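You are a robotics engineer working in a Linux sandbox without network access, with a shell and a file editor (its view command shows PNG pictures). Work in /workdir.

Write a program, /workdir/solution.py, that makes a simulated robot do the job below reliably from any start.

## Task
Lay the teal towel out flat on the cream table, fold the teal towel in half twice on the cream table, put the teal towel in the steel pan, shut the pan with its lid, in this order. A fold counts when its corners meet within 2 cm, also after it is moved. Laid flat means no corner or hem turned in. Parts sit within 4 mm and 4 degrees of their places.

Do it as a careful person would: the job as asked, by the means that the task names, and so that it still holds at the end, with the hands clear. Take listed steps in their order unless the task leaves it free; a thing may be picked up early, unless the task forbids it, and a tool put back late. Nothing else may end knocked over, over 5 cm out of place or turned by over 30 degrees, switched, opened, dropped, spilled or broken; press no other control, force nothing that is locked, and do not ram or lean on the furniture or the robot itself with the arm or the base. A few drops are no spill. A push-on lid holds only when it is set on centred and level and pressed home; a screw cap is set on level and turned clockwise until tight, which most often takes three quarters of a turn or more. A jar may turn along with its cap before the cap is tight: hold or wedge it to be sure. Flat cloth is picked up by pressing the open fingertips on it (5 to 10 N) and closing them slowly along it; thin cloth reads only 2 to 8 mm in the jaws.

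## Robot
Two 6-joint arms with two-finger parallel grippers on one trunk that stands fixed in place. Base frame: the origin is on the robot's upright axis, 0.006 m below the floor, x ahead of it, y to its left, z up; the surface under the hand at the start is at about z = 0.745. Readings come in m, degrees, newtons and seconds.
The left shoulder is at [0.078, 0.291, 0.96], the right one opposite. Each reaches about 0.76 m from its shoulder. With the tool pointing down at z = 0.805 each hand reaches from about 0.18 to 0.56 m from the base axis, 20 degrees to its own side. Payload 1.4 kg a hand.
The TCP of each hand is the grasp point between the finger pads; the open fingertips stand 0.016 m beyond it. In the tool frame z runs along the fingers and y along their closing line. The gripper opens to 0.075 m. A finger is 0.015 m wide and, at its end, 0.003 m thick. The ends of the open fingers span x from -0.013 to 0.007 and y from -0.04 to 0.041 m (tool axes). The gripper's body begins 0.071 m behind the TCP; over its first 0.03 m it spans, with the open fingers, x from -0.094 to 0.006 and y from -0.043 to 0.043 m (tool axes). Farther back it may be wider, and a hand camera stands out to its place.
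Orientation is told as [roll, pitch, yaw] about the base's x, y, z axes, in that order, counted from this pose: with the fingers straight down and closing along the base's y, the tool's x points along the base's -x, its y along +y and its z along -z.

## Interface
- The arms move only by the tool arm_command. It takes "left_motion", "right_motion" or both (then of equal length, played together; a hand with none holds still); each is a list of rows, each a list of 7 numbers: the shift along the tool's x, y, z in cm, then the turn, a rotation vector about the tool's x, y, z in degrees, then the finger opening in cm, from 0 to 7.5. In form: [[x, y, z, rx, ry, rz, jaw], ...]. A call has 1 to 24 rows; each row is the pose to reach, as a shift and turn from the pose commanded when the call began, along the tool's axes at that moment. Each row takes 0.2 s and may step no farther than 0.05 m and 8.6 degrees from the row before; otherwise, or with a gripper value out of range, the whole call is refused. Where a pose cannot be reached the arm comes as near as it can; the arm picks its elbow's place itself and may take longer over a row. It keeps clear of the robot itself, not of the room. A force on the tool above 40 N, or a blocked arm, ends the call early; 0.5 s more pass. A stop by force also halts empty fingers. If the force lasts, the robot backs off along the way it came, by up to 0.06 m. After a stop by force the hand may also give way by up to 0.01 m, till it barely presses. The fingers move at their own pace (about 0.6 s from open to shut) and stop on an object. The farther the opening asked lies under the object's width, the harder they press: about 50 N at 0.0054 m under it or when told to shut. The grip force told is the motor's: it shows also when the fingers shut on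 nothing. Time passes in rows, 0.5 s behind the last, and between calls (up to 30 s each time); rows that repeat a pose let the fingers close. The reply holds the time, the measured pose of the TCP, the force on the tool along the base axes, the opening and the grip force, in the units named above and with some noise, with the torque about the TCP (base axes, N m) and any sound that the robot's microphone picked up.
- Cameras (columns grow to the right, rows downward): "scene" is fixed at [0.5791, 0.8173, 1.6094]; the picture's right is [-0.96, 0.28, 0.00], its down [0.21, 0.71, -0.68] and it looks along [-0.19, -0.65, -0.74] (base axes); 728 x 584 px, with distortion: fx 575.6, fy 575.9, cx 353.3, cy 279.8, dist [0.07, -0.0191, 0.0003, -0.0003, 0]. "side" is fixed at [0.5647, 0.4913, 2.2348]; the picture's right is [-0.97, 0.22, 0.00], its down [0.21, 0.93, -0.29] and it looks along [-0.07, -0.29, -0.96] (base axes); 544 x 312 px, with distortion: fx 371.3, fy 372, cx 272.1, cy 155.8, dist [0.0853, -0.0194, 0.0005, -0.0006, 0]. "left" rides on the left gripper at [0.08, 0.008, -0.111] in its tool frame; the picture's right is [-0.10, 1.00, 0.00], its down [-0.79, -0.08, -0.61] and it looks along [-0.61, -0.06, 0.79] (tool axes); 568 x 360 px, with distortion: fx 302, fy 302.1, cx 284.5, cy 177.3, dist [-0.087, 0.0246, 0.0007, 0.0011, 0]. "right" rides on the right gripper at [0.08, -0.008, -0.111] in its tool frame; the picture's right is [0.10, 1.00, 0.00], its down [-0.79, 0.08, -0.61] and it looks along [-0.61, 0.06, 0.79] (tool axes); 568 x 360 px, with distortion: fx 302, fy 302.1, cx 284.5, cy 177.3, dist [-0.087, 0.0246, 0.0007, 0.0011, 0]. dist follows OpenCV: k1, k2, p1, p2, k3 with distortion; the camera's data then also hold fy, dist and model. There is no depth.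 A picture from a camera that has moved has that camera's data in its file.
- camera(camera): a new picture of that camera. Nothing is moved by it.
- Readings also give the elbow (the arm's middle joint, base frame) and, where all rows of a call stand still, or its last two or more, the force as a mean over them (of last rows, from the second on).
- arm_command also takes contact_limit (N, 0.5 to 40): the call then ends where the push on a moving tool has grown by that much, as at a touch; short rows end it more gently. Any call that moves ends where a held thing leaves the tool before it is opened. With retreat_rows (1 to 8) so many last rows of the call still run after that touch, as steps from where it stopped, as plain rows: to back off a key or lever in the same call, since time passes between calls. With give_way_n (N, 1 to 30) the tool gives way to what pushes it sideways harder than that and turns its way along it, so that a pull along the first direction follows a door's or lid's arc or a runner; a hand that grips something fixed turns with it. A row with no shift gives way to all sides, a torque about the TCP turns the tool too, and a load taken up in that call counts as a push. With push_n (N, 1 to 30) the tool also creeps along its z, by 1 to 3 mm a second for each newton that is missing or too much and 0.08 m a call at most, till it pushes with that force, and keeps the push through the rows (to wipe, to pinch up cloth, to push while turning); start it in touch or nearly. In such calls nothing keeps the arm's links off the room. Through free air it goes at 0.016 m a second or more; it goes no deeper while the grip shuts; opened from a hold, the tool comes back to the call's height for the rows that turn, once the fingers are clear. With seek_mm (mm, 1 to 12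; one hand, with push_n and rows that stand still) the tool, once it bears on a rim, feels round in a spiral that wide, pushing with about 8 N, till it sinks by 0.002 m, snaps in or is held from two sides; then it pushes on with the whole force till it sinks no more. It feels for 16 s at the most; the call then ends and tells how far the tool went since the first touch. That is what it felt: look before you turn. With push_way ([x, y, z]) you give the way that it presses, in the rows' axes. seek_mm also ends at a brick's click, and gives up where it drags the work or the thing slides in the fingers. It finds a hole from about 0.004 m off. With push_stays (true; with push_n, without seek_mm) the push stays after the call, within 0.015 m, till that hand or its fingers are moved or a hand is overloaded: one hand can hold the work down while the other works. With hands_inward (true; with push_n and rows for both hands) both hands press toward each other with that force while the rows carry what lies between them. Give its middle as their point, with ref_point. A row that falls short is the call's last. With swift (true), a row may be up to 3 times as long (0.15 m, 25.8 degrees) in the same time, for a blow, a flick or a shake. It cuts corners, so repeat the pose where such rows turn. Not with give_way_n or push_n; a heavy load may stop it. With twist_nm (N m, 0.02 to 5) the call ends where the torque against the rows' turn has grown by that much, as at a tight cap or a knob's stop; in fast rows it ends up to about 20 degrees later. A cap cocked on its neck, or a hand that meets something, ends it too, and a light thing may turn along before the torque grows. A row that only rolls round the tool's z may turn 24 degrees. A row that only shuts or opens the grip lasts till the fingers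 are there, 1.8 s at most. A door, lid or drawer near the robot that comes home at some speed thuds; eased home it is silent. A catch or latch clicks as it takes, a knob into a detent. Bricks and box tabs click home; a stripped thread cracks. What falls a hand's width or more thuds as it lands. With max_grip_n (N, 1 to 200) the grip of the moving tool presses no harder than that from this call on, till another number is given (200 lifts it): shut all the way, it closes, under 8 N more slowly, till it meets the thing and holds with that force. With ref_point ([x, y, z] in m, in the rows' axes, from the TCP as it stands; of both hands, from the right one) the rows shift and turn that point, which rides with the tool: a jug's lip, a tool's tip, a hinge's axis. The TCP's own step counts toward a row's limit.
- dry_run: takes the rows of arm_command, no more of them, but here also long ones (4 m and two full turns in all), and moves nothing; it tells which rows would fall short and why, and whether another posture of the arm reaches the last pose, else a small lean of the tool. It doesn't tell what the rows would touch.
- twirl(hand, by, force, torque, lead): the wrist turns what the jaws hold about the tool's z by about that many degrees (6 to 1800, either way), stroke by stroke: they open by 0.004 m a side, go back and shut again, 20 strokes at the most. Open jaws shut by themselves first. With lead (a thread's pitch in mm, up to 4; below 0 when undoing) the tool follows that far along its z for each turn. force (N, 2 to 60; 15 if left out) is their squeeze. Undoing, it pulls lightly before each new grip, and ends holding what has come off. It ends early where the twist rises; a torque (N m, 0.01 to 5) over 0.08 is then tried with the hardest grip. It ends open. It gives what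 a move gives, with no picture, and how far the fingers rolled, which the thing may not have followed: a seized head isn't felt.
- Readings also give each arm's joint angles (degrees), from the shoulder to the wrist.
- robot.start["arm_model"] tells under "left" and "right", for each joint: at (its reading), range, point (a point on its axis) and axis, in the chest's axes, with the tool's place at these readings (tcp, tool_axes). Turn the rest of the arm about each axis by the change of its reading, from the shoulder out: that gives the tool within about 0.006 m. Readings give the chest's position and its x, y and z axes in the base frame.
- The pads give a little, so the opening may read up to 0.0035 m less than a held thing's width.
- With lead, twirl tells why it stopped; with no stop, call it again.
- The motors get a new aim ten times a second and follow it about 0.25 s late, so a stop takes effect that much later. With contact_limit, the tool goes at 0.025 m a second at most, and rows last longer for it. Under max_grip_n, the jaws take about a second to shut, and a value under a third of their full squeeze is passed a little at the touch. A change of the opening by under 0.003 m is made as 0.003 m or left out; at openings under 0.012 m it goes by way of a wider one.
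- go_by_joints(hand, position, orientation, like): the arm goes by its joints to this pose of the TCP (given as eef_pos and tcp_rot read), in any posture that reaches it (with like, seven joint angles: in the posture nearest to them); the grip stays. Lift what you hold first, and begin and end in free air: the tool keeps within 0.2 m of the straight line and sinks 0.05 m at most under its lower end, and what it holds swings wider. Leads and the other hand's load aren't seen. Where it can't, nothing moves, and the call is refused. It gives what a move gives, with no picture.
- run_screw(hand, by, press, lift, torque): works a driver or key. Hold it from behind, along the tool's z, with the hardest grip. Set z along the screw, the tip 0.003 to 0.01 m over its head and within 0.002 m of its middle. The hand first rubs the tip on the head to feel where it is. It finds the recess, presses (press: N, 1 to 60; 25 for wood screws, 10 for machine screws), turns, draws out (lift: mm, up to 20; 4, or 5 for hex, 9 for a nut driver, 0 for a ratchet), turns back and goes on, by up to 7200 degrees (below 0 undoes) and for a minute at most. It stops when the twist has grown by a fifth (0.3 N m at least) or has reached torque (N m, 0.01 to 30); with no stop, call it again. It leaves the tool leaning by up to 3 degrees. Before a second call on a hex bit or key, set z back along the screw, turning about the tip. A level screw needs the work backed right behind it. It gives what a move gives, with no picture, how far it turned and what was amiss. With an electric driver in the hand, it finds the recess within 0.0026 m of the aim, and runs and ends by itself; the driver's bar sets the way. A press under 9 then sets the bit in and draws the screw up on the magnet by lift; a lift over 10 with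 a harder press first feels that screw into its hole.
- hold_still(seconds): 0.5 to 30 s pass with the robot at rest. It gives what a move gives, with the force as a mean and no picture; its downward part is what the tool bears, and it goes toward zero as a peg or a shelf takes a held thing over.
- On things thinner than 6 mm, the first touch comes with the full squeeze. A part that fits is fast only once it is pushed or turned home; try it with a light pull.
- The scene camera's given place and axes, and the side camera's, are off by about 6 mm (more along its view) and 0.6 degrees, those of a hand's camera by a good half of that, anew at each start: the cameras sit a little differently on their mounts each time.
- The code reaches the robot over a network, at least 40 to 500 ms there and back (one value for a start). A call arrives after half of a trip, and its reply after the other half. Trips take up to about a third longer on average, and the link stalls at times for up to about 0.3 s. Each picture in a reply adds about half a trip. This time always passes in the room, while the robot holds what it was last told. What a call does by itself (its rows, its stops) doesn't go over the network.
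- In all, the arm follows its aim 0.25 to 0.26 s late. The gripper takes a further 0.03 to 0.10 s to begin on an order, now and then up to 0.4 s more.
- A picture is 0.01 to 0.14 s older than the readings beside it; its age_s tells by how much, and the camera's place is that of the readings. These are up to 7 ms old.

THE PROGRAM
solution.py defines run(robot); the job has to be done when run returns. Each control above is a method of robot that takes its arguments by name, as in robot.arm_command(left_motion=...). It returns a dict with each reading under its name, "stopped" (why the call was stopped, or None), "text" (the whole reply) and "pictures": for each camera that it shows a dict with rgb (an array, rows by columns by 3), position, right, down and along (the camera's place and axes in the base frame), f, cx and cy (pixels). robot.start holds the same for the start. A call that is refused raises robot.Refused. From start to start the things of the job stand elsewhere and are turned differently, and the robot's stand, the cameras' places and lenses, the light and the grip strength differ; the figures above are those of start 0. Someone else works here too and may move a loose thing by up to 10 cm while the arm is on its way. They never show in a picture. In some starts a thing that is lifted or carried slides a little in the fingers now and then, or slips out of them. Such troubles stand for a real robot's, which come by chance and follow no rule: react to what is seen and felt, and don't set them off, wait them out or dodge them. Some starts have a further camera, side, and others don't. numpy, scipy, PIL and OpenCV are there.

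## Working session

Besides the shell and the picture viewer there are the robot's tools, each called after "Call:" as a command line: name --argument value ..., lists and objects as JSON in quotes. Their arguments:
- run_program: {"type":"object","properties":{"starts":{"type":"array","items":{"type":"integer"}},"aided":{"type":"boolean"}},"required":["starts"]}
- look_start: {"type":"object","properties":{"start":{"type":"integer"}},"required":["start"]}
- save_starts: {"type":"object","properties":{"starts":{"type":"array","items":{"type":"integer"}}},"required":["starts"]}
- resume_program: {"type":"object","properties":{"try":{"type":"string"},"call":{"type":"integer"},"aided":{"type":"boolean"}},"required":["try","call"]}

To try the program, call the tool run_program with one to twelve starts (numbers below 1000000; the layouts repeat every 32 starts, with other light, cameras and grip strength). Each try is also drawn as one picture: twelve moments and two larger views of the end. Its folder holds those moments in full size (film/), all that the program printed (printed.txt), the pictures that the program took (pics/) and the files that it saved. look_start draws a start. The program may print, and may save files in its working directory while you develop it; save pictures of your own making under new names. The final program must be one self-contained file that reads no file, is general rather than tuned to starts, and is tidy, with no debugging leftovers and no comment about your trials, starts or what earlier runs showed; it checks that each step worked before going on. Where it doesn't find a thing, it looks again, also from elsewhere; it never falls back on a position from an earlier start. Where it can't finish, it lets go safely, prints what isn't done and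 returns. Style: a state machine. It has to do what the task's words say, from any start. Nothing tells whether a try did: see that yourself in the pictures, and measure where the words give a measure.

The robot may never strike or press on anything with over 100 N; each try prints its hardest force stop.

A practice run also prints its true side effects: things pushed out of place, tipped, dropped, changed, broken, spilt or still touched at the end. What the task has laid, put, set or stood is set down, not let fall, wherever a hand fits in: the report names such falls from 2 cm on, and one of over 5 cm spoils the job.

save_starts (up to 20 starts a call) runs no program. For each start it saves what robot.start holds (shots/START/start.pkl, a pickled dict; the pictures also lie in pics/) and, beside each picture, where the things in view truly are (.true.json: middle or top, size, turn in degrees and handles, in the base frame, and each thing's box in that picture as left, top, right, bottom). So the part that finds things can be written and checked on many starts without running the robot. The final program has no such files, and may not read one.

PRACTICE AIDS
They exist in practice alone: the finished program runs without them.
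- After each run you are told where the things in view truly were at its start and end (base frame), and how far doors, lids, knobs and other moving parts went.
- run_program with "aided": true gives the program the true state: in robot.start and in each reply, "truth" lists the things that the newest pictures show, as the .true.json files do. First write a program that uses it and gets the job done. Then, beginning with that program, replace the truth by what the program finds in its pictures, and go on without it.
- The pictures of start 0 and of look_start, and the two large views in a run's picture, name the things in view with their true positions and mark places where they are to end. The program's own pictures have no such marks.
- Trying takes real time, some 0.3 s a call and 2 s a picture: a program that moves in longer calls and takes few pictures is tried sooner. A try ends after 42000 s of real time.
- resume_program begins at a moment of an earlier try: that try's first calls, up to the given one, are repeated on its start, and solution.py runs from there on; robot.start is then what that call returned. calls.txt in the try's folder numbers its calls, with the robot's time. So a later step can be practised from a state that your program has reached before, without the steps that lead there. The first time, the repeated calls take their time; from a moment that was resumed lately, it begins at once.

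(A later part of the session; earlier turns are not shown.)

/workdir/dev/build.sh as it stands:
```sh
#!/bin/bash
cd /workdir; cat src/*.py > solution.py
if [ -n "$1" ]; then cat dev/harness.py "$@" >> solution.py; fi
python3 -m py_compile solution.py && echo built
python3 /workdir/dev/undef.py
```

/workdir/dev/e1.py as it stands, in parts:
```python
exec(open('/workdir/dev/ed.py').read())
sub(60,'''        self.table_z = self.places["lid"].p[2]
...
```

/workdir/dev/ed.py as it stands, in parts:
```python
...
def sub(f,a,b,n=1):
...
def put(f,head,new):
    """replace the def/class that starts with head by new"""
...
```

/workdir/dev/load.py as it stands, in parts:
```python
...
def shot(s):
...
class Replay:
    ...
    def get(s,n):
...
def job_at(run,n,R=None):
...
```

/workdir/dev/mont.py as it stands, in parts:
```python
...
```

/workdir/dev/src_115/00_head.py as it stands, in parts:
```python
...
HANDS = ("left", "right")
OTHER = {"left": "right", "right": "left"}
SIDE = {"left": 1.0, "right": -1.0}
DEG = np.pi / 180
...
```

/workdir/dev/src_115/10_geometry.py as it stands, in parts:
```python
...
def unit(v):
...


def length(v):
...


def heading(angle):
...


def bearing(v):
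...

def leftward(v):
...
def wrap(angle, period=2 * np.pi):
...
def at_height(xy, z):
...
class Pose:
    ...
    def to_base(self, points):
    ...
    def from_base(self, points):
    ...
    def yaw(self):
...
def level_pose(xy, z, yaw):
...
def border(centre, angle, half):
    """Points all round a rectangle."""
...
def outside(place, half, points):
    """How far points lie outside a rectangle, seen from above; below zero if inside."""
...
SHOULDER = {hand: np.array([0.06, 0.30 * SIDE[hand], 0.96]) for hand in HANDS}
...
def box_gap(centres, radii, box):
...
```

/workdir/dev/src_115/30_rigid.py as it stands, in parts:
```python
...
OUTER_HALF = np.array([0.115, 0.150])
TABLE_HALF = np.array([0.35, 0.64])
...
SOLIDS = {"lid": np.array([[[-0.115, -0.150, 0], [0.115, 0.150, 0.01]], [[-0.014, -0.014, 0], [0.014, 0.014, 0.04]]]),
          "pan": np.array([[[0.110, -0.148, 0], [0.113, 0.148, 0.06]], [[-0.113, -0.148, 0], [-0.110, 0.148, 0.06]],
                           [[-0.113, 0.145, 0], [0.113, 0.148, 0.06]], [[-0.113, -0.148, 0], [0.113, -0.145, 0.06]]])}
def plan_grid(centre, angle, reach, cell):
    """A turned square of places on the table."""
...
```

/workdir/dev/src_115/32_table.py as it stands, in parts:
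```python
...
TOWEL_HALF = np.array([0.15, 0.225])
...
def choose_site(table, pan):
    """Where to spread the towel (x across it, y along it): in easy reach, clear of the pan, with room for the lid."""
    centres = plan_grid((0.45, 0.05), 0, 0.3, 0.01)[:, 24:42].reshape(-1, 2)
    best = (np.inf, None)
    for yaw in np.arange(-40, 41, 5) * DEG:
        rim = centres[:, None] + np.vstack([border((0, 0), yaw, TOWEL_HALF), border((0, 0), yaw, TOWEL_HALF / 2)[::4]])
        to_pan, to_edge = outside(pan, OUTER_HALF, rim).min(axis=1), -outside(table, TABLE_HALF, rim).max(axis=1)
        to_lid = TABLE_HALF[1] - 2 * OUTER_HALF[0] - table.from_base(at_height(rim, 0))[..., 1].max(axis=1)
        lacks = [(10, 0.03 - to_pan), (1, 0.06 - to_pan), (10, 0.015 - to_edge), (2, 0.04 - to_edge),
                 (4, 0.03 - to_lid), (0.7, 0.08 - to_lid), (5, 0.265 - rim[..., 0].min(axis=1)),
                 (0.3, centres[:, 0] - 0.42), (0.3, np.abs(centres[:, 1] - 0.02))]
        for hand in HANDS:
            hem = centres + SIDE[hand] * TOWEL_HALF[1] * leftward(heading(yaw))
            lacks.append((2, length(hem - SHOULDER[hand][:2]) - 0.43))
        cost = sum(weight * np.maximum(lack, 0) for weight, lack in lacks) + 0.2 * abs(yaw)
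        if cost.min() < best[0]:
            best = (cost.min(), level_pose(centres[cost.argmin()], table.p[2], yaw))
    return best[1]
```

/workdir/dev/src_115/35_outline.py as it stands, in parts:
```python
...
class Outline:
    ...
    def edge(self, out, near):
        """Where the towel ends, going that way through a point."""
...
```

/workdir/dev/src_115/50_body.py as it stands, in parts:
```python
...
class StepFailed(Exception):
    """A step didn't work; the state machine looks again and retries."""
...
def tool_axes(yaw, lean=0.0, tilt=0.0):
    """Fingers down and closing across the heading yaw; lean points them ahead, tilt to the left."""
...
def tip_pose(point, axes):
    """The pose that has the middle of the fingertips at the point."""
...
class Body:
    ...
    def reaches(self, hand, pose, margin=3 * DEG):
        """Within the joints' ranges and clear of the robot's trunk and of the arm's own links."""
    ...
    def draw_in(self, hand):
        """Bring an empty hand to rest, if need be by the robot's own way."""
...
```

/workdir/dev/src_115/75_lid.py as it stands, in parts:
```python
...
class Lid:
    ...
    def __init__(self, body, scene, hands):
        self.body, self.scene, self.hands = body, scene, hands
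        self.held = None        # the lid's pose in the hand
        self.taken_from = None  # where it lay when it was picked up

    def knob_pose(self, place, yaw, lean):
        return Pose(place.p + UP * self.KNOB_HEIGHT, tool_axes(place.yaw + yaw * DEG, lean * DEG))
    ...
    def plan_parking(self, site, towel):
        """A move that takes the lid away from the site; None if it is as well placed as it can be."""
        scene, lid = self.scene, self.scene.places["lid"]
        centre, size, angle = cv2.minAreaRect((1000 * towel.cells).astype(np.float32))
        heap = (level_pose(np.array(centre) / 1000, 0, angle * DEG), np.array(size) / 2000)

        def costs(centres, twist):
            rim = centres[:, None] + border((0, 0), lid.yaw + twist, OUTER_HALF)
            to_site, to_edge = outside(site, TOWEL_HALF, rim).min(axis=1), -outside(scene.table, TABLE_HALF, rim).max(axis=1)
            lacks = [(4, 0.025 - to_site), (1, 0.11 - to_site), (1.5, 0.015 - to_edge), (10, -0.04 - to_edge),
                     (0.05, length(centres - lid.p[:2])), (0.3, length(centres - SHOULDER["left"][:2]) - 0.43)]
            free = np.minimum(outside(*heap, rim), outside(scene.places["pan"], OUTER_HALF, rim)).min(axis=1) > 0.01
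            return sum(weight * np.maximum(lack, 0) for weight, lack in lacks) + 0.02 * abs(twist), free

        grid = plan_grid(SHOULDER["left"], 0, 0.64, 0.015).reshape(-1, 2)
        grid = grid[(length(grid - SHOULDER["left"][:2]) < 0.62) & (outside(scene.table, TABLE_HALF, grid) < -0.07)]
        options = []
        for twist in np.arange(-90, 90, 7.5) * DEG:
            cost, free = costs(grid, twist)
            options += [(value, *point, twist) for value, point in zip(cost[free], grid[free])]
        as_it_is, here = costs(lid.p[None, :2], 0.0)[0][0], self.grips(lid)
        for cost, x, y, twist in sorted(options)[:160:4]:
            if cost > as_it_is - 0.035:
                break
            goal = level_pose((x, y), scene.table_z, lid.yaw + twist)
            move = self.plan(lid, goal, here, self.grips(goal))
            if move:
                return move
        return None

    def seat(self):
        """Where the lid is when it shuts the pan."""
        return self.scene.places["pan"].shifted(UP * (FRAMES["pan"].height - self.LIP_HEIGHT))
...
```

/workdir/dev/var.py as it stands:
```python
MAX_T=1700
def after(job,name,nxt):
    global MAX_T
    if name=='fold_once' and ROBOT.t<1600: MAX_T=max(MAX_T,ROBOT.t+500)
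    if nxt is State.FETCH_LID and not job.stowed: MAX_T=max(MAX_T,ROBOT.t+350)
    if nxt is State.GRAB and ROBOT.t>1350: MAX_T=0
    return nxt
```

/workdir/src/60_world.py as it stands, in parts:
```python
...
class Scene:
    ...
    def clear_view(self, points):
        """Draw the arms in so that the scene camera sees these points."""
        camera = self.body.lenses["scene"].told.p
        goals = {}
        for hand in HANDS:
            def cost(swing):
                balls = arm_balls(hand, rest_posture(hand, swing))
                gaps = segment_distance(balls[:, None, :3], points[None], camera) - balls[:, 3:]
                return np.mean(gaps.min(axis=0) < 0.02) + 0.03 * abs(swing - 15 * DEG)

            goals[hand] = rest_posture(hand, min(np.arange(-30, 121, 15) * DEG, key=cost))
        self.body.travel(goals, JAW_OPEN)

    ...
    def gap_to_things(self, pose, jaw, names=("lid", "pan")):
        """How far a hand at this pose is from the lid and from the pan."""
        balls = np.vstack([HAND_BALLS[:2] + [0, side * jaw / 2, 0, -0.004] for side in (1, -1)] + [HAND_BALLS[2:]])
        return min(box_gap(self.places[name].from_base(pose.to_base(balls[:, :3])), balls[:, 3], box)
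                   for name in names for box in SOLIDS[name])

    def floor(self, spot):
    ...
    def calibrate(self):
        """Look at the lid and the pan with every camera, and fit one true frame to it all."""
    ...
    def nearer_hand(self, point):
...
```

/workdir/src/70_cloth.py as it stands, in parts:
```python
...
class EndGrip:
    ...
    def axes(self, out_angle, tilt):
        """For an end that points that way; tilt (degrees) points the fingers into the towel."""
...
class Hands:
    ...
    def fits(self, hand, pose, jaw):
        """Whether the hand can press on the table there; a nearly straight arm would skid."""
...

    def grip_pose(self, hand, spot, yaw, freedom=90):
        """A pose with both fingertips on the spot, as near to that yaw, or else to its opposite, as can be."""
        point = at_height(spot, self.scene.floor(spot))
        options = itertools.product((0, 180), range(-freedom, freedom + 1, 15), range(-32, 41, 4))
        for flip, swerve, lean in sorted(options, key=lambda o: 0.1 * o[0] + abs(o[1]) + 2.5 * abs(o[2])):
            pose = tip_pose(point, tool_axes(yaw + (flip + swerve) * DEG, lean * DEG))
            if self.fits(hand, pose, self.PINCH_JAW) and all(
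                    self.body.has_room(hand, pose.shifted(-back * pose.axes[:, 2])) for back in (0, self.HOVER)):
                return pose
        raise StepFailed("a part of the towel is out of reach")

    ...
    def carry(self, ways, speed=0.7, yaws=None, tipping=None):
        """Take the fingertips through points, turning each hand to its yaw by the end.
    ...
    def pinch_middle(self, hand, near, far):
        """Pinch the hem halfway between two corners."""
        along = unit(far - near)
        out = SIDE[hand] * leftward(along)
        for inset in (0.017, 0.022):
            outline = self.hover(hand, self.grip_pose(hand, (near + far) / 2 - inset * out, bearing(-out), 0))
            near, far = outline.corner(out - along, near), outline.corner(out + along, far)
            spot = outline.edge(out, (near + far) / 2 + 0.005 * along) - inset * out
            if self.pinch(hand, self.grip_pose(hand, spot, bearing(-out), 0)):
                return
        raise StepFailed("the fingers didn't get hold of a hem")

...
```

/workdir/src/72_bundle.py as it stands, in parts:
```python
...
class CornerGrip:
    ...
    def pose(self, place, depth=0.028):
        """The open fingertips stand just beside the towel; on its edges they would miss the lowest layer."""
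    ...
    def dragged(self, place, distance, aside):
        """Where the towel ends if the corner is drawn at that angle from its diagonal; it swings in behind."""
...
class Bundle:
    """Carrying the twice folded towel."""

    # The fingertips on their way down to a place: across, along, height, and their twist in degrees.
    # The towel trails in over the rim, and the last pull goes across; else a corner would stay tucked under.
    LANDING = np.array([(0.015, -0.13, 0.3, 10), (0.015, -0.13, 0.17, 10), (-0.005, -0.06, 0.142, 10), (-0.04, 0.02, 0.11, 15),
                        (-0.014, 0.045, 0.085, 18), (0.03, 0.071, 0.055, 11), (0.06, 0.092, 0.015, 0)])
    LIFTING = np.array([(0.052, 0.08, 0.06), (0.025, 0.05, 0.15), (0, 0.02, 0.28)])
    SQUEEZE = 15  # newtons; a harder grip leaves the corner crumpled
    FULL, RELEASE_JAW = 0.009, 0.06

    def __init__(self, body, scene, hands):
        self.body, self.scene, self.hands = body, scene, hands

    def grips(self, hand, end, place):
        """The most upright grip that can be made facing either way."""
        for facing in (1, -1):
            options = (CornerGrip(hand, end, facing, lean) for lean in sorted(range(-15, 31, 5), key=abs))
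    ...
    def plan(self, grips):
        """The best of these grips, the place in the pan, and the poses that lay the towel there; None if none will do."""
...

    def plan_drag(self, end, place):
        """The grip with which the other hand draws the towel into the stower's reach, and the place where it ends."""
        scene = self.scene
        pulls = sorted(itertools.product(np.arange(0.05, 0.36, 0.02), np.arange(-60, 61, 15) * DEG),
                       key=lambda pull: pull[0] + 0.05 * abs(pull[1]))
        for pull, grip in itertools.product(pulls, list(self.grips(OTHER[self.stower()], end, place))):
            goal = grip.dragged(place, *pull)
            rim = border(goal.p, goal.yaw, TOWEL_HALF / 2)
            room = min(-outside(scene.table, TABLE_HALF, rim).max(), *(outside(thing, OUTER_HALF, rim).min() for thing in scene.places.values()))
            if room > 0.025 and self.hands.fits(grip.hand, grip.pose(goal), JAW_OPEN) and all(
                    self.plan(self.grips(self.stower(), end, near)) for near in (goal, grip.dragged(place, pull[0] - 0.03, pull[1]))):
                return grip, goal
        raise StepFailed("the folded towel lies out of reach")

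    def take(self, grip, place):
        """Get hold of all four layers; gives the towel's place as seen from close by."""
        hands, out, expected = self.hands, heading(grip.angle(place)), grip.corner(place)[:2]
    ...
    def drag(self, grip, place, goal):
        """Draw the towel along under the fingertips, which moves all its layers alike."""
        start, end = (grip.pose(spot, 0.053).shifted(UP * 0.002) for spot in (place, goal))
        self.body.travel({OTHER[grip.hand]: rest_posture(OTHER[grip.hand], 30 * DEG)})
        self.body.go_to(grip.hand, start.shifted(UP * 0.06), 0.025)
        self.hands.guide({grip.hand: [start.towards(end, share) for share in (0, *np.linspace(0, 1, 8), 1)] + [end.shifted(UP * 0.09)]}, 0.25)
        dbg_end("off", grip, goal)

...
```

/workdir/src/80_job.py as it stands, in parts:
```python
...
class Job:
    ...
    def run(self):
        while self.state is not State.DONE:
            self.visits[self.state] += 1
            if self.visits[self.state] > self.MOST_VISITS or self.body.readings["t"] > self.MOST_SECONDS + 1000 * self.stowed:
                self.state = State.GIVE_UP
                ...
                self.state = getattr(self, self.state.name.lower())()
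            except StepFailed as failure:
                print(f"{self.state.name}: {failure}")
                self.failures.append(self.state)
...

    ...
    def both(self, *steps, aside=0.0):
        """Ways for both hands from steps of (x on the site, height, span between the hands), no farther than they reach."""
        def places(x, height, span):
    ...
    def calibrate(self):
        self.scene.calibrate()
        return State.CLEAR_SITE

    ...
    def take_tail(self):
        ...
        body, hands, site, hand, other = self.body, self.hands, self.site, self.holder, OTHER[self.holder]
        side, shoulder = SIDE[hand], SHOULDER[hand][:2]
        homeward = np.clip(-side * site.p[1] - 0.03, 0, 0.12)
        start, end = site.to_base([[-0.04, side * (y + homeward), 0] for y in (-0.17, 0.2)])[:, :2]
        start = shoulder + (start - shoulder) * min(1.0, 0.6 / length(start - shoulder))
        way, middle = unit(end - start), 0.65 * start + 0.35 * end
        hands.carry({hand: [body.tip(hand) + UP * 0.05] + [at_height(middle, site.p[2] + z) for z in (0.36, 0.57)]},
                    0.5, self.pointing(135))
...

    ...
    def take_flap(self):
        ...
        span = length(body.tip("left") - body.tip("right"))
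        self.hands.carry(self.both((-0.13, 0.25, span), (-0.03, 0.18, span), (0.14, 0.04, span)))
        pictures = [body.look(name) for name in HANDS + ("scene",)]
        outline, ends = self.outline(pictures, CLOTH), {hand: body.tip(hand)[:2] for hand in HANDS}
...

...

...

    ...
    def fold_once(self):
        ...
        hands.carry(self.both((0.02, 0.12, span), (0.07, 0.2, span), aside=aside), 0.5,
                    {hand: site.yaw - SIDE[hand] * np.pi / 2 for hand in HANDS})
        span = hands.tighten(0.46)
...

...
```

View /workdir/dev/t.png

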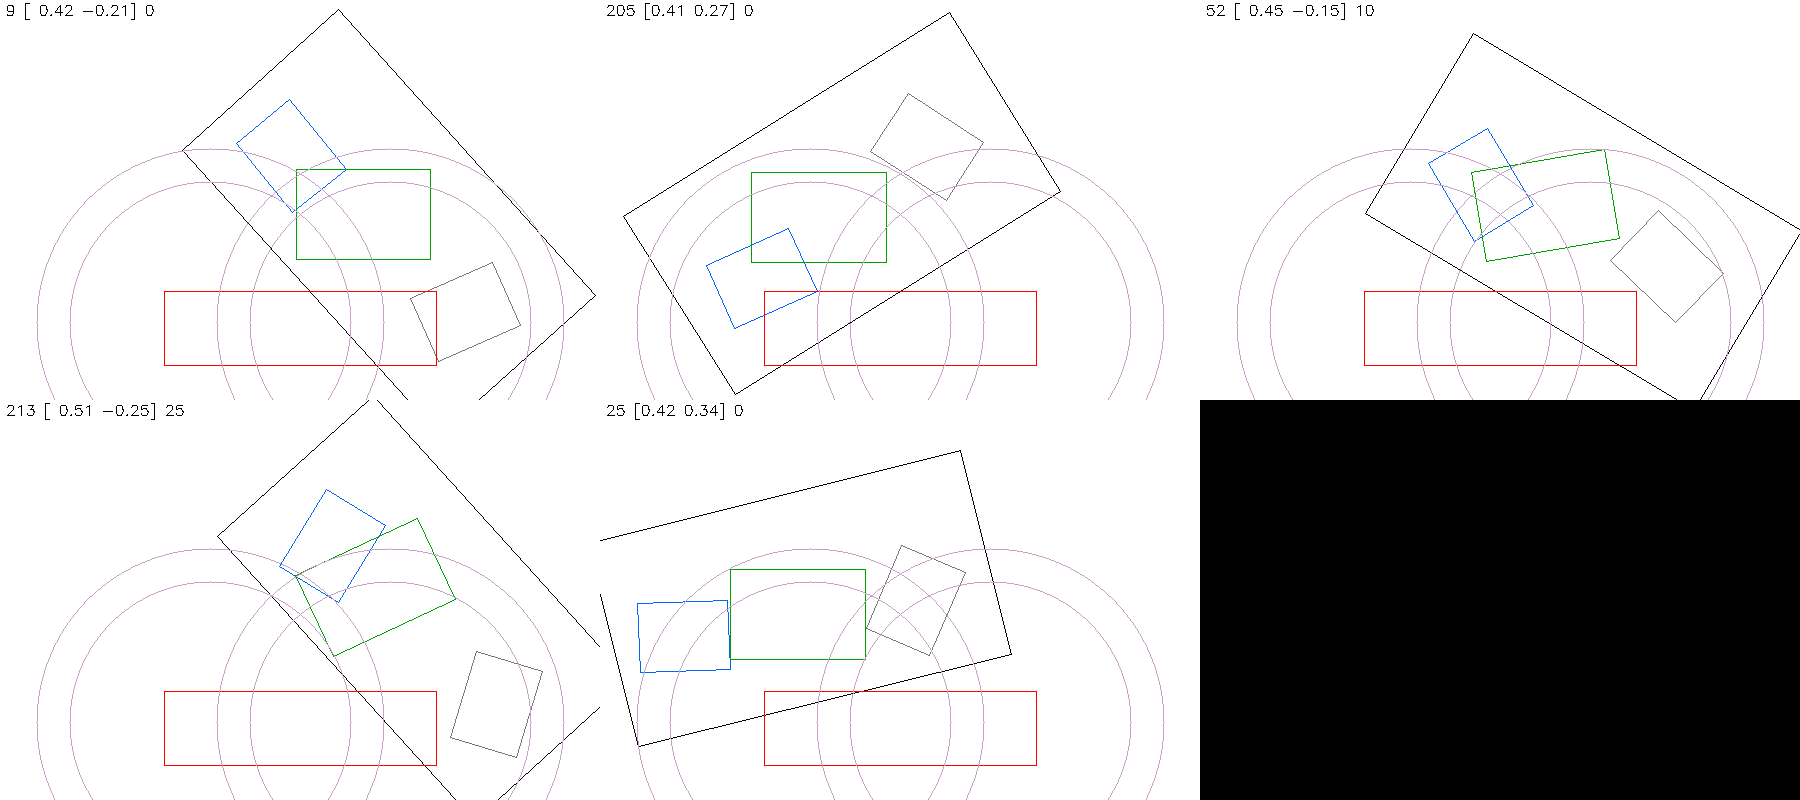

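```bash
cd /workdir && cat > dev/e.py <<'EOF'
exec(open('/workdir/dev/ed.py').read())
sub(60,'''        return min(box_gap(self.places[name].from_base(pose.to_base(balls[:, :3])), balls[:, 3], box)
                   for name in names for box in SOLIDS[name])
''','''        return min((box_gap(place.from_base(pose.to_base(balls[:, :3])), balls[:, 3], box)
                    for name, place in self.places.items() if name in names for box in SOLIDS[name]), default=np.inf)

    def room_at(self, points):
        """How far each point is from the lid, the pan and the table's edge."""
        return np.min([-outside(self.table, TABLE_HALF, points)] + [outside(p, OUTER_HALF, points) for p in self.places.values()], axis=0)

    def handy_spot(self, spot, reaches):
        """A place near that spot on the bare table, clear of the robot and within these distances of its shoulders."""
        grid = plan_grid(spot, 0, 0.2, 0.01).reshape(-1, 2)
        lacks = [length(grid - SHOULDER[hand][:2]) - reach for hand, reach in reaches.items()]
        lacks += [2 * (0.05 - self.room_at(grid)), 2 * (0.27 - grid[:, 0])]
        return grid[(length(grid - spot[:2]) + 3 * np.maximum(lacks, 0).sum(axis=0)).argmin()]
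''')
sub(80,'''        self.scene.calibrate()
''','''        for hand in HANDS:
            self.body.draw_in(hand)
        self.scene.calibrate()
''')
sub(80,"            except StepFailed as failure:\n                print","            except (StepFailed, ValueError, IndexError, cv2.error) as failure:  # the latter: nothing to measure in a picture\n                print")
sub(75,"        self.taken_from = None  # where it lay when it was picked up\n","        self.taken_from = None  # where it lay when it was picked up\n        self.parkings = 0       # how often in a row it has been moved aside\n")
sub(75,"as_it_is - 0.035:","as_it_is - 0.035 * 2 ** self.parkings:")
sub(75,'''            if move:
                return move
        return None
''','''            if move:
                self.parkings += 1
                return move
        self.parkings = 0
        return None
''')
put(72,'def plan_drag(','''
    def plan_drag(self, end, place):
        """The grip with which a hand draws the towel to where the stower can take it, and the place where it ends."""
        stower, options = self.stower(), []
        grips = [grip for hand in (OTHER[stower], stower) for grip in self.grips(hand, end, place)]
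        for grip, distance, aside in itertools.product(grips, np.arange(0.05, 0.36, 0.02), np.arange(-60, 61, 15) * DEG):
            goal = grip.dragged(place, distance, aside)
            room = self.scene.room_at(border(goal.p, goal.yaw, TOWEL_HALF / 2)).min()
            if room > 0.005 and self.hands.fits(grip.hand, grip.pose(goal, self.DRAG_DEPTH), 0.025):
                cost = distance + 0.05 * abs(aside) + 8 * max(0.0, 0.025 - room)
                options += [(cost - 5 * spare, grip, goal, grip.dragged(place, distance - spare, aside)) for spare in (0.03, 0.012, 0)]
        for _, grip, goal, short in sorted(options, key=lambda option: option[0]):
            if all(self.plan(self.grips(stower, end, near)) for near in (short, goal)):
                return grip, goal
        raise StepFailed("the folded towel lies out of reach")
''')
sub(72,"FULL, RELEASE_JAW = 0.009, 0.06","FULL, RELEASE_JAW, DRAG_DEPTH = 0.009, 0.06, 0.053")
sub(72,"grip.pose(spot, 0.053)","grip.pose(spot, self.DRAG_DEPTH)")
sub(80,'''        side, shoulder = SIDE[hand], SHOULDER[hand][:2]
        homeward = np.clip(-side * site.p[1] - 0.03, 0, 0.12)
        start, end = site.to_base([[-0.04, side * (y + homeward), 0] for y in (-0.17, 0.2)])[:, :2]
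        start = shoulder + (start - shoulder) * min(1.0, 0.6 / length(start - shoulder))
''','''        homeward = np.clip(-SIDE[hand] * site.p[1] - 0.03, 0, 0.12)
        start, end = site.to_base([[-0.04, SIDE[hand] * (y + homeward), 0] for y in (-0.17, 0.2)])[:, :2]
        start = self.scene.handy_spot(start, {hand: 0.6, other: 0.46})
''')
sub(80,'''        self.hands.carry(self.both((-0.13, 0.25, span), (-0.03, 0.18, span), (0.14, 0.04, span)))
''','''        farther = OTHER[self.scene.nearer_hand(site.p)]
        usual = site.to_base([-0.045, SIDE[farther] * 0.097, 0])
        ahead, aside, _ = at_height(self.scene.handy_spot(usual, {farther: 0.48}) - usual[:2], 0) @ site.axes
        self.hands.carry(self.both((-0.13 + ahead / 2, 0.25, span), (-0.03 + ahead, 0.18, span), (0.14 + ahead, 0.04, span), aside=aside))
''')
sub(80,"{hand: site.yaw - SIDE[hand] * np.pi / 2 for hand in HANDS})","{hand: body.yaw(hand) + site.yaw - self.shape.yaw for hand in HANDS})")
sub(70,'''    def grip_pose(self, hand, spot, yaw, freedom=90):
''','''    def grip_pose(self, hand, spot, yaw, strictness=1):
''')
sub(70,"range(-freedom, freedom + 1, 15)","range(-90, 91, 15)")
sub(70,"0.1 * o[0] + abs(o[1]) + 2.5","0.1 * o[0] + strictness * abs(o[1]) + 2.5")
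sub(70,"bearing(-out), 0))","bearing(-out), 6))",2)
EOF
python3 dev/e.py && grep -n "grip_pose(" src/*.py | cut -c1-170; grep -n "def plan_grid" -A8 src/10_geometry.py; grep -h "flip\|span" runs/115_start8[0-4]/log.txt | head -20; cat dev/brief.py
```

```text
src/70_cloth.py:54:    def grip_pose(self, hand, spot, yaw, strictness=1):
src/70_cloth.py:190:        grip = self.grip_pose(hand, spot, bearing(spot - SHOULDER[hand][:2]))
src/70_cloth.py:200:                tip, out = self.hover(hand, self.grip_pose(hand, tip - out * inset, bearing(-out))).tip(out, tip)
src/70_cloth.py:203:            if self.pinch(hand, self.grip_pose(hand, tip - out * inset, bearing(-out) + twist * DEG)):
src/70_cloth.py:213:            tip, out = self.hover(hand, self.grip_pose(hand, tip - 0.02 * out, bearing(-out))).tip(out, tip)
src/70_cloth.py:222:            outline = self.hover(hand, self.grip_pose(hand, (near + far) / 2 - inset * out, bearing(-out), 6))
src/70_cloth.py:225:            if self.pinch(hand, self.grip_pose(hand, spot, bearing(-out), 6)):
src/70_cloth.py:232:            grip = self.grip_pose(hand, spot, bearing(spot - SHOULDER[hand][:2]))
     183 span 0.5141
     212 span 0.3895
     124 span 0.4021
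     163 span 0.4836
     189 span 0.3558
     563 span 0.4014
     610 span 0.3952
     646 span 0.4685
     672 span 0.3854
     754 span 0.3749
     793 span 0.367
     133 span 0.5236
     158 span 0.39
     491 span 0.4295
     531 span 0.512
     556 span 0.3913
     153 span 0.5113
     180 span 0.3789
     185 span 0.5124
     235 span 0.3761
import sys,glob,re
AB=dict(CALIBRATE='cal',CLEAR_SITE='cs',INSPECT='I',GRAB='G',TAKE_TAIL='t',HAND_OVER='h',STRETCH='S',TAKE_FLAP='flap',TAKE_HEM='hem',LAY_OUT='L',SMOOTH='sm',FOLD_ONCE='F1',FOLD_AGAIN='F2',RECOVER='',CHECK_FOLD='cf',CHECK_PAN='cp',DRAG_NEAR='drag',UNFOLD='unf')
for f in sorted(glob.glob(f'/workdir/runs/{sys.argv[1]}_*/log.txt'),key=lambda f:int(f.split('start')[1].split('/')[0])):
    o=[]
    for l in open(f):
        m=re.match(r'(\d+) t(\d+) ([A-Z_]+)',l)
        if m:o.append(AB.get(m[3],m[3].lower())+('@'+m[1] if m[3] in('FOLD_ONCE','FOLD_AGAIN','STOW','SHUT_PAN','LAY_OUT') else ''))
        elif ' shape ' in l:
            t=l.split('| ')[1].strip();o[-1]+='('+(t.split()[1] if t.startswith(('open','GAP')) else ','.join(re.findall(r'\[(-?\d+)',t)[:2]) if t else l.split('area ')[1].split()[0])+')'
        elif ' stack ' in l:x=l.split();o[-1]+='<'+x[2]+('/'+x[4] if len(x)>4 else '')+'>'
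        elif ' pair ' in l:x=l.split();o[-1]+=f'<{x[2]},{x[3][:2]}>'
        elif ' fold2 ' in l:o[-1]+='d'+l.split('shift ')[1].split(' open')[0].replace(' ','')
        elif ' took o' in l or ' off o' in l:x=l.split();o[-1]+=(x[2] if x[1]=='took' else '')+('('+x[4]+')' if len(x)>4 else '')
        elif ' took ' in l:o[-1]+='o%.1f'%(1000*float(l.split()[3]))+'J'*('False' in l)
        elif ' span ' in l:o[-1]+=l.split()[-1][1:4]
        elif 'FAILED' in l:o.append('!'+l.split()[2]+':'+l.split()[3].split(':')[0])
        elif ' laid ' in l and 'GAP' in l:o[-1]+='('+l.split()[4]+')'
        elif ' LID ' in l:o.append(re.sub(r' \[\[.*','',l.split('LID')[1].strip()))
        elif 'Error' in l:o.append(l.strip())
    print(f.split('start')[1].split('/')[0]+':',*[x for x in o if x])
```

```bash
cd /workdir && grep -h "def plan_grid" -A6 src/*.py; cat > dev/t105.py <<'EOF'
exec(open('/workdir/dev/load.py').read())
job,R=job_at('115_start78',329);B,H,S=job.bundle,job.hands,job.scene
t0=time.time();g,goal=B.plan_drag(job.end,job.laid);print(g,goal.p-job.laid.p,time.time()-t0)
def gp(hand,spot,yaw,s=1):
    try: p=H.grip_pose(hand,spot,yaw,s)
    except StepFailed: return '-'
    lean=np.arccos(-p.axes[2,2])/DEG;return f"sw{wrap(bearing(-p.axes[:,0])-yaw)/DEG:.0f}/l{lean:.0f}"
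for h in HANDS: job.body.jaw[h]=.07
for s in (9,205,52,213,25,0,1,2,3,4,5):
    d,t=shot(s);T=t['table'];S.table=level_pose(np.array(T.get('top') or T['centre']),S.table_z,(T['yaw']+90)*DEG);pan=level_pose(np.array(t['pan']['centre']),S.table_z,t['pan']['yaw']*DEG)
    S.places=dict(pan=pan,lid=level_pose((3,3),.74,0));site=choose_site(S.table,pan);print(s,site.p[:2],round(site.yaw/DEG))
    for h in HANDS:
        sd=SIDE[h];P=lambda x,y:site.to_base([x,sd*y,0])[:2]
        o=[h[0],'mid',gp(h,P(0,.208),site.yaw-sd*np.pi/2,6),gp(h,P(0.03,.208),site.yaw-sd*np.pi/2,6),'near',gp(h,P(-.12,.197),site.yaw-sd*np.pi/4),'far',gp(h,P(.12,.197),site.yaw-sd*3*np.pi/4)]
        hw=np.clip(sd*site.p[1]-.03,0,.12);st=P(-.04,.17-hw);st2=S.handy_spot(st,{OTHER[h]:.6,h:.46});way=unit(P(-.04,-.2-hw)-st2)
        o+=['tail',(st2-st).round(2),gp(h,st2+.04*way,bearing(way)),gp(h,st2+.09*way,bearing(way))]
        if h!=S.nearer_hand(site.p): u=P(-.045,.097);v=S.handy_spot(u,{h:.48});o+=['flap',(v-u).round(2),gp(h,v+.04*heading(site.yaw),site.yaw)]
        print('  ',*o)
EOF
python3 dev/t105.py
```

```text
def plan_grid(centre, angle, reach, cell):
    """A turned square of places on the table."""
    steps = np.arange(-reach, reach, cell)
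    u = heading(angle)
    return np.asarray(centre)[:2] + steps[None, :, None] * u + steps[:, None, None] * leftward(u)


CornerGrip(hand='left', end=-1, facing=1, lean=0) [ 0.021 -0.1    0.   ] 0.44812607765197754
9 [ 0.42 -0.21] 0
   l mid sw0/l0 sw0/l4 near sw0/l0 far sw-135/l24 tail [0.   0.01] sw0/l4 sw0/l16 flap [-0.03  0.03] sw0/l8
   r mid sw0/l0 sw0/l0 near sw0/l0 far sw-30/l0 tail [-0.02  0.04] sw0/l0 sw0/l0
205 [0.41 0.27] 0
   l mid sw0/l0 sw0/l0 near sw0/l0 far sw-180/l8 tail [-0.05 -0.08] sw0/l0 sw0/l0
   r mid sw0/l8 sw0/l16 near sw0/l0 far sw-135/l36 tail [-0.03 -0.04] sw0/l8 sw0/l16 flap [-0.03 -0.08] sw0/l8
52 [ 0.45 -0.15] 10
   l mid sw0/l0 sw0/l0 near sw0/l0 far sw-15/l4 tail [0. 0.] sw0/l0 sw0/l12 flap [-0.01  0.01] sw0/l8
   r mid sw0/l0 sw0/l0 near sw0/l0 far sw-30/l12 tail [-0.01  0.02] sw0/l0 sw0/l0
213 [ 0.51 -0.25] 25
   l mid sw0/l12 sw0/l16 near sw0/l8 far sw30/l32 tail [-0.03  0.04] sw0/l16 sw0/l24 flap [-0.07  0.1 ] sw0/l0
   r mid sw180/l28 sw180/l40 near sw0/l0 far - tail [-0.08  0.13] sw0/l0 sw0/l0
25 [0.42 0.34] 0
   l mid sw-180/l0 sw-180/l0 near sw0/l0 far sw-180/l16 tail [-0.08 -0.14] sw0/l0 sw0/l0
   r mid - - near sw0/l12 far - tail [-0.08 -0.08] sw0/l8 sw0/l20 flap [-0.07 -0.13] sw165/l0
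0 [0.42 0.17] 0
   l mid sw0/l0 sw0/l0 near sw0/l0 far sw-180/l4 tail [-0.01 -0.01] sw0/l0 sw0/l0
   r mid sw0/l0 sw0/l0 near sw0/l0 far sw15/l16 tail [0. 0.] sw0/l0 sw0/l8 flap [ 0.   -0.01] sw0/l12
1 [0.42 0.16] 0
   l mid sw0/l0 sw0/l0 near sw0/l0 far sw-180/l4 tail [0. 0.] sw0/l0 sw0/l0
   r mid sw0/l0 sw0/l0 near sw0/l0 far sw15/l12 tail [0. 0.] sw0/l0 sw0/l8 flap [0. 0.] sw0/l12
2 [0.42 0.14] 0
   l mid sw0/l0 sw0/l0 near sw0/l0 far sw-180/l4 tail [0. 0.] sw0/l0 sw0/l0
   r mid sw0/l0 sw0/l0 near sw0/l0 far sw15/l16 tail [0. 0.] sw0/l0 sw0/l4 flap [0. 0.] sw0/l8
3 [0.42 0.16] 0
   l mid sw0/l0 sw0/l0 near sw0/l0 far sw-180/l4 tail [0. 0.] sw0/l0 sw0/l0
   r mid sw0/l0 sw0/l0 near sw0/l0 far sw15/l12 tail [0. 0.] sw0/l0 sw0/l8 flap [0. 0.] sw0/l12
4 [0.42 0.14] 0
   l mid sw0/l0 sw0/l0 near sw0/l0 far sw-180/l4 tail [0. 0.] sw0/l0 sw0/l0
   r mid sw0/l0 sw0/l0 near sw0/l0 far sw15/l16 tail [0. 0.] sw0/l0 sw0/l4 flap [0. 0.] sw0/l8
5 [0.42 0.04] 0
   l mid sw0/l0 sw0/l0 near sw0/l0 far sw15/l0 tail [0. 0.] sw0/l0 sw0/l0
   r mid sw0/l0 sw0/l0 near sw0/l0 far sw0/l0 tail [0. 0.] sw0/l0 sw0/l0 flap [0. 0.] sw0/l0
```

```bash
cd /workdir && cat > dev/t106.py <<'EOF'
exec(open('/workdir/dev/load.py').read())
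import inspect
job,R=job_at('115_start78',329);B,H,S=job.bundle,job.hands,job.scene
for h in HANDS: job.body.jaw[h]=.07
def ok(hand,spot,yaw):
    for sw in (0,15,-15,30,-30):
      for flip in (0,180):
        for l in sorted(range(-32,41,4),key=abs):
            if H.fits(hand,tip_pose(at_height(spot,S.table_z),tool_axes(yaw+(flip+sw)*DEG,l*DEG)),.045): return f"{sw+flip}/{l}"
    return '-'
for s in (25,185):
    d,t=shot(s);T=t['table'];S.table=level_pose(np.array(T.get('top') or T['centre']),S.table_z,(T['yaw']+90)*DEG);pan=level_pose(np.array(t['pan']['centre']),S.table_z,t['pan']['yaw']*DEG)
    S.places=dict(pan=pan,lid=level_pose((3,3),.74,0));site=choose_site(S.table,pan);print(s,site.p[:2],round(site.yaw/DEG),pan.p,pan.yaw/DEG)
    for yaw in (0,-10,-20,-30):
        for x in (.36,.39,.42,.45):
            o=[]
            for y in np.arange(.24,.42,.005):
                rim=border((x,y),yaw*DEG,TOWEL_HALF)
                if outside(pan,OUTER_HALF,rim).min()>.025: break
            for y in (y,y+.02):
                st=level_pose((x,y),S.table_z,yaw*DEG);rim=border((x,y),yaw*DEG,TOWEL_HALF)
                o+=[f"| y{y:.2f} xmin{rim[:,0].min():.2f} e{-outside(S.table,TABLE_HALF,rim).max():.2f} r{length(st.to_base([0,-.208,0])[:2]-SHOULDER['right'][:2]):.2f}"]+[ok('right',st.to_base([a,-.208,0])[:2],st.yaw+np.pi/2) for a in (-.02,0,.02)]
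            print(yaw,x,*o)
EOF
python3 dev/t106.py; grep -n "HAND_BALLS =" -A5 src/10_geometry.py
```

```text
25 [0.42 0.34] 0 [ 0.468 -0.051  0.746] -113.0
0 0.36 | y0.36 xmin0.21 e0.05 r0.54 0/16 0/20 -15/20 | y0.38 xmin0.21 e0.05 r0.56 0/20 15/28 0/28
0 0.39 | y0.36 xmin0.24 e0.08 r0.56 0/20 0/24 0/28 | y0.38 xmin0.24 e0.08 r0.58 15/32 0/28 0/32
0 0.42 | y0.36 xmin0.27 e0.10 r0.58 -15/24 -15/28 -15/32 | y0.38 xmin0.27 e0.11 r0.59 0/32 0/36 0/40
0 0.45 | y0.36 xmin0.30 e0.13 r0.60 0/32 0/36 -15/36 | y0.38 xmin0.30 e0.14 r0.61 0/36 -15/36 -15/40
-10 0.36 | y0.37 xmin0.17 e0.02 r0.53 0/16 0/16 0/20 | y0.39 xmin0.17 e0.02 r0.55 0/20 0/20 0/24
-10 0.39 | y0.37 xmin0.20 e0.05 r0.55 0/20 0/20 15/24 | y0.39 xmin0.20 e0.05 r0.56 0/24 -15/24 15/28
-10 0.42 | y0.36 xmin0.23 e0.08 r0.56 0/20 15/24 0/24 | y0.38 xmin0.23 e0.08 r0.58 -15/24 15/32 0/28
-10 0.45 | y0.36 xmin0.26 e0.10 r0.57 0/24 - -15/28 | y0.38 xmin0.26 e0.11 r0.59 15/32 0/32 0/32
-20 0.36 | y0.39 xmin0.14 e0.00 r0.54 0/16 0/20 0/20 | y0.41 xmin0.14 e0.01 r0.56 0/20 0/24 0/24
-20 0.39 | y0.38 xmin0.17 e0.03 r0.54 0/20 0/20 0/20 | y0.40 xmin0.17 e0.03 r0.56 0/24 0/24 0/24
-20 0.42 | y0.37 xmin0.20 e0.06 r0.55 0/20 0/20 0/20 | y0.39 xmin0.20 e0.06 r0.57 0/24 0/24 0/24
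-20 0.45 | y0.36 xmin0.23 e0.08 r0.56 0/20 15/24 15/24 | y0.38 xmin0.23 e0.09 r0.58 0/24 -15/24 15/28
-30 0.36 | y0.41 xmin0.12 e-0.01 r0.56 - 15/24 0/24 | y0.43 xmin0.12 e-0.00 r0.58 - 15/28 0/28
-30 0.39 | y0.40 xmin0.15 e0.02 r0.57 0/24 0/24 0/24 | y0.42 xmin0.15 e0.03 r0.59 15/28 0/28 0/28
-30 0.42 | y0.39 xmin0.18 e0.05 r0.57 0/24 0/24 0/24 | y0.41 xmin0.18 e0.05 r0.58 0/28 0/28 0/28
-30 0.45 | y0.38 xmin0.21 e0.07 r0.57 0/24 0/24 0/24 | y0.40 xmin0.21 e0.08 r0.59 0/28 0/28 0/28
185 [0.42 0.34] 0 [ 0.468 -0.051  0.746] -113.0
0 0.36 | y0.36 xmin0.21 e0.05 r0.54 0/16 0/20 -15/20 | y0.38 xmin0.21 e0.05 r0.56 0/20 15/28 0/28
0 0.39 | y0.36 xmin0.24 e0.08 r0.56 0/20 0/24 0/28 | y0.38 xmin0.24 e0.08 r0.58 15/32 0/28 0/32
0 0.42 | y0.36 xmin0.27 e0.10 r0.58 -15/24 -15/28 -15/32 | y0.38 xmin0.27 e0.11 r0.59 0/32 0/36 0/40
0 0.45 | y0.36 xmin0.30 e0.13 r0.60 0/32 0/36 -15/36 | y0.38 xmin0.30 e0.14 r0.61 0/36 -15/36 -15/40
-10 0.36 | y0.37 xmin0.17 e0.02 r0.53 0/16 0/16 0/20 | y0.39 xmin0.17 e0.02 r0.55 0/20 0/20 0/24
-10 0.39 | y0.37 xmin0.20 e0.05 r0.55 0/20 0/20 15/24 | y0.39 xmin0.20 e0.05 r0.56 0/24 -15/24 15/28
-10 0.42 | y0.36 xmin0.23 e0.08 r0.56 0/20 15/24 0/24 | y0.38 xmin0.23 e0.08 r0.58 -15/24 15/32 0/28
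-10 0.45 | y0.36 xmin0.26 e0.10 r0.57 0/24 - -15/28 | y0.38 xmin0.26 e0.11 r0.59 15/32 0/32 0/32
-20 0.36 | y0.39 xmin0.14 e0.00 r0.54 0/16 0/20 0/20 | y0.41 xmin0.14 e0.01 r0.56 0/20 0/24 0/24
-20 0.39 | y0.38 xmin0.17 e0.03 r0.54 0/20 0/20 0/20 | y0.40 xmin0.17 e0.03 r0.56 0/24 0/24 0/24
-20 0.42 | y0.37 xmin0.20 e0.06 r0.55 0/20 0/20 0/20 | y0.39 xmin0.20 e0.06 r0.57 0/24 0/24 0/24
-20 0.45 | y0.36 xmin0.23 e0.08 r0.56 0/20 15/24 15/24 | y0.38 xmin0.23 e0.09 r0.58 0/24 -15/24 15/28
-30 0.36 | y0.41 xmin0.12 e-0.01 r0.56 - 15/24 0/24 | y0.43 xmin0.12 e-0.00 r0.58 - 15/28 0/28
-30 0.39 | y0.40 xmin0.15 e0.02 r0.57 0/24 0/24 0/24 | y0.42 xmin0.15 e0.03 r0.59 15/28 0/28 0/28
-30 0.42 | y0.39 xmin0.18 e0.05 r0.57 0/24 0/24 0/24 | y0.41 xmin0.18 e0.05 r0.58 0/28 0/28 0/28
-30 0.45 | y0.38 xmin0.21 e0.07 r0.57 0/24 0/24 0/24 | y0.40 xmin0.21 e0.08 r0.59 0/28 0/28 0/28
123:HAND_BALLS = np.array([
124-    [-0.006, 0, -0.005, 0.016], [-0.018, 0, -0.035, 0.028], [-0.025, 0, -0.075, 0.036],
125-    [-0.063, 0, -0.080, 0.036], [-0.044, 0.045, -0.078, 0.028], [-0.044, -0.045, -0.078, 0.028],
126-    [-0.044, 0, -0.120, 0.036], [-0.044, 0, -0.166, 0.042], [0.005, 0, -0.125, 0.016],
127-    [0.040, 0, -0.120, 0.016], [0.082, 0, -0.115, 0.026]])
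128-FINGER = np.array([[0.009, -0.003, 0.018], [0.009, 0.006, 0.018], [-0.015, -0.003, 0.018], [-0.075, -0.003, -0.06],
```

```bash
cd /workdir && cat > dev/e.py <<'EOF'
exec(open('/workdir/dev/ed.py').read())
sub(32,"plan_grid((0.45, 0.05), 0, 0.3, 0.01)[:, 24:42]","plan_grid((0.45, 0.05), 0, 0.38, 0.01)[:, 31:49]")
sub(32,"(5, 0.265 - rim[..., 0].min(axis=1)),","(3, 0.265 - nearest), (10, 0.2 - nearest),")
sub(32,"        lacks = [(10","        nearest = rim[..., 0].min(axis=1)\n        lacks = [(10")
sub(32,"[(10, 0.03 - to_pan)","[(14, 0.03 - to_pan)")
sub(32,"(10, 0.015 - to_edge)","(14, 0.015 - to_edge)")
sub(32,'''            hem = centres + SIDE[hand] * TOWEL_HALF[1] * leftward(heading(yaw))
            lacks.append((2, length(hem - SHOULDER[hand][:2]) - 0.43))
''','''            to_hem = length(centres + SIDE[hand] * TOWEL_HALF[1] * leftward(heading(yaw)) - SHOULDER[hand][:2])
            lacks += [(2, to_hem - 0.43), (6, to_hem - 0.5)]
''')
EOF
python3 dev/e.py; python3 dev/t105.py | head -22
```

```text
CornerGrip(hand='left', end=-1, facing=1, lean=0) [ 0.021 -0.1    0.   ] 0.45003199577331543
9 [ 0.42 -0.21] 0
   l mid sw0/l0 sw0/l4 near sw0/l0 far sw-135/l24 tail [0.   0.01] sw0/l4 sw0/l16 flap [-0.03  0.03] sw0/l8
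   r mid sw0/l0 sw0/l0 near sw0/l0 far sw-30/l0 tail [-0.02  0.04] sw0/l0 sw0/l0
205 [0.38 0.23] 0
   l mid sw0/l0 sw0/l0 near sw0/l0 far sw-180/l0 tail [-0.02 -0.04] sw0/l0 sw0/l0
   r mid sw0/l0 sw0/l0 near sw0/l4 far sw15/l28 tail [0. 0.] sw0/l4 sw0/l16 flap [-0.02 -0.03] sw0/l8
52 [ 0.45 -0.15] 10
   l mid sw0/l0 sw0/l0 near sw0/l0 far sw-15/l4 tail [0. 0.] sw0/l0 sw0/l12 flap [-0.01  0.01] sw0/l8
   r mid sw0/l0 sw0/l0 near sw0/l0 far sw-30/l12 tail [-0.01  0.02] sw0/l0 sw0/l0
213 [ 0.46 -0.31] 10
   l mid sw0/l20 sw0/l24 near sw0/l8 far sw60/l40 tail [-0.03  0.07] sw0/l16 sw0/l24 flap [-0.05  0.13] sw0/l12
   r mid sw180/l4 sw180/l12 near sw0/l0 far sw-180/l28 tail [-0.08  0.14] sw0/l0 sw0/l0
25 [0.38 0.37] 0
   l mid sw-180/l0 sw-180/l0 near sw0/l0 far sw-180/l12 tail [-0.07 -0.16] sw0/l0 sw0/l0
   r mid sw0/l24 sw0/l32 near sw15/l12 far - tail [-0.07 -0.09] sw0/l8 sw0/l20 flap [-0.05 -0.15] sw0/l8
0 [0.41 0.17] 0
   l mid sw0/l0 sw0/l0 near sw0/l0 far sw-180/l0 tail [ 0.   -0.01] sw0/l0 sw0/l0
   r mid sw0/l0 sw0/l0 near sw0/l0 far sw15/l12 tail [0. 0.] sw0/l0 sw0/l8 flap [0. 0.] sw0/l12
1 [0.42 0.16] 0
   l mid sw0/l0 sw0/l0 near sw0/l0 far sw-180/l4 tail [0. 0.] sw0/l0 sw0/l0
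   r mid sw0/l0 sw0/l0 near sw0/l0 far sw15/l12 tail [0. 0.] sw0/l0 sw0/l8 flap [0. 0.] sw0/l12
```

```bash
cd /workdir && cat > dev/e.py <<'EOF'
exec(open('/workdir/dev/ed.py').read())
sub(80,'''        way, middle = unit(end - start), 0.65 * start + 0.35 * end
''','''        way = unit(end - start)
        middle, end = start + 0.13 * way, start + 0.37 * way
''')
EOF
python3 dev/e.py; cp -r src dev/src_116; dev/build.sh dev/var.py dev/job.py
```

```text
built
undefined set() set() unused {'VARIANT'}
```

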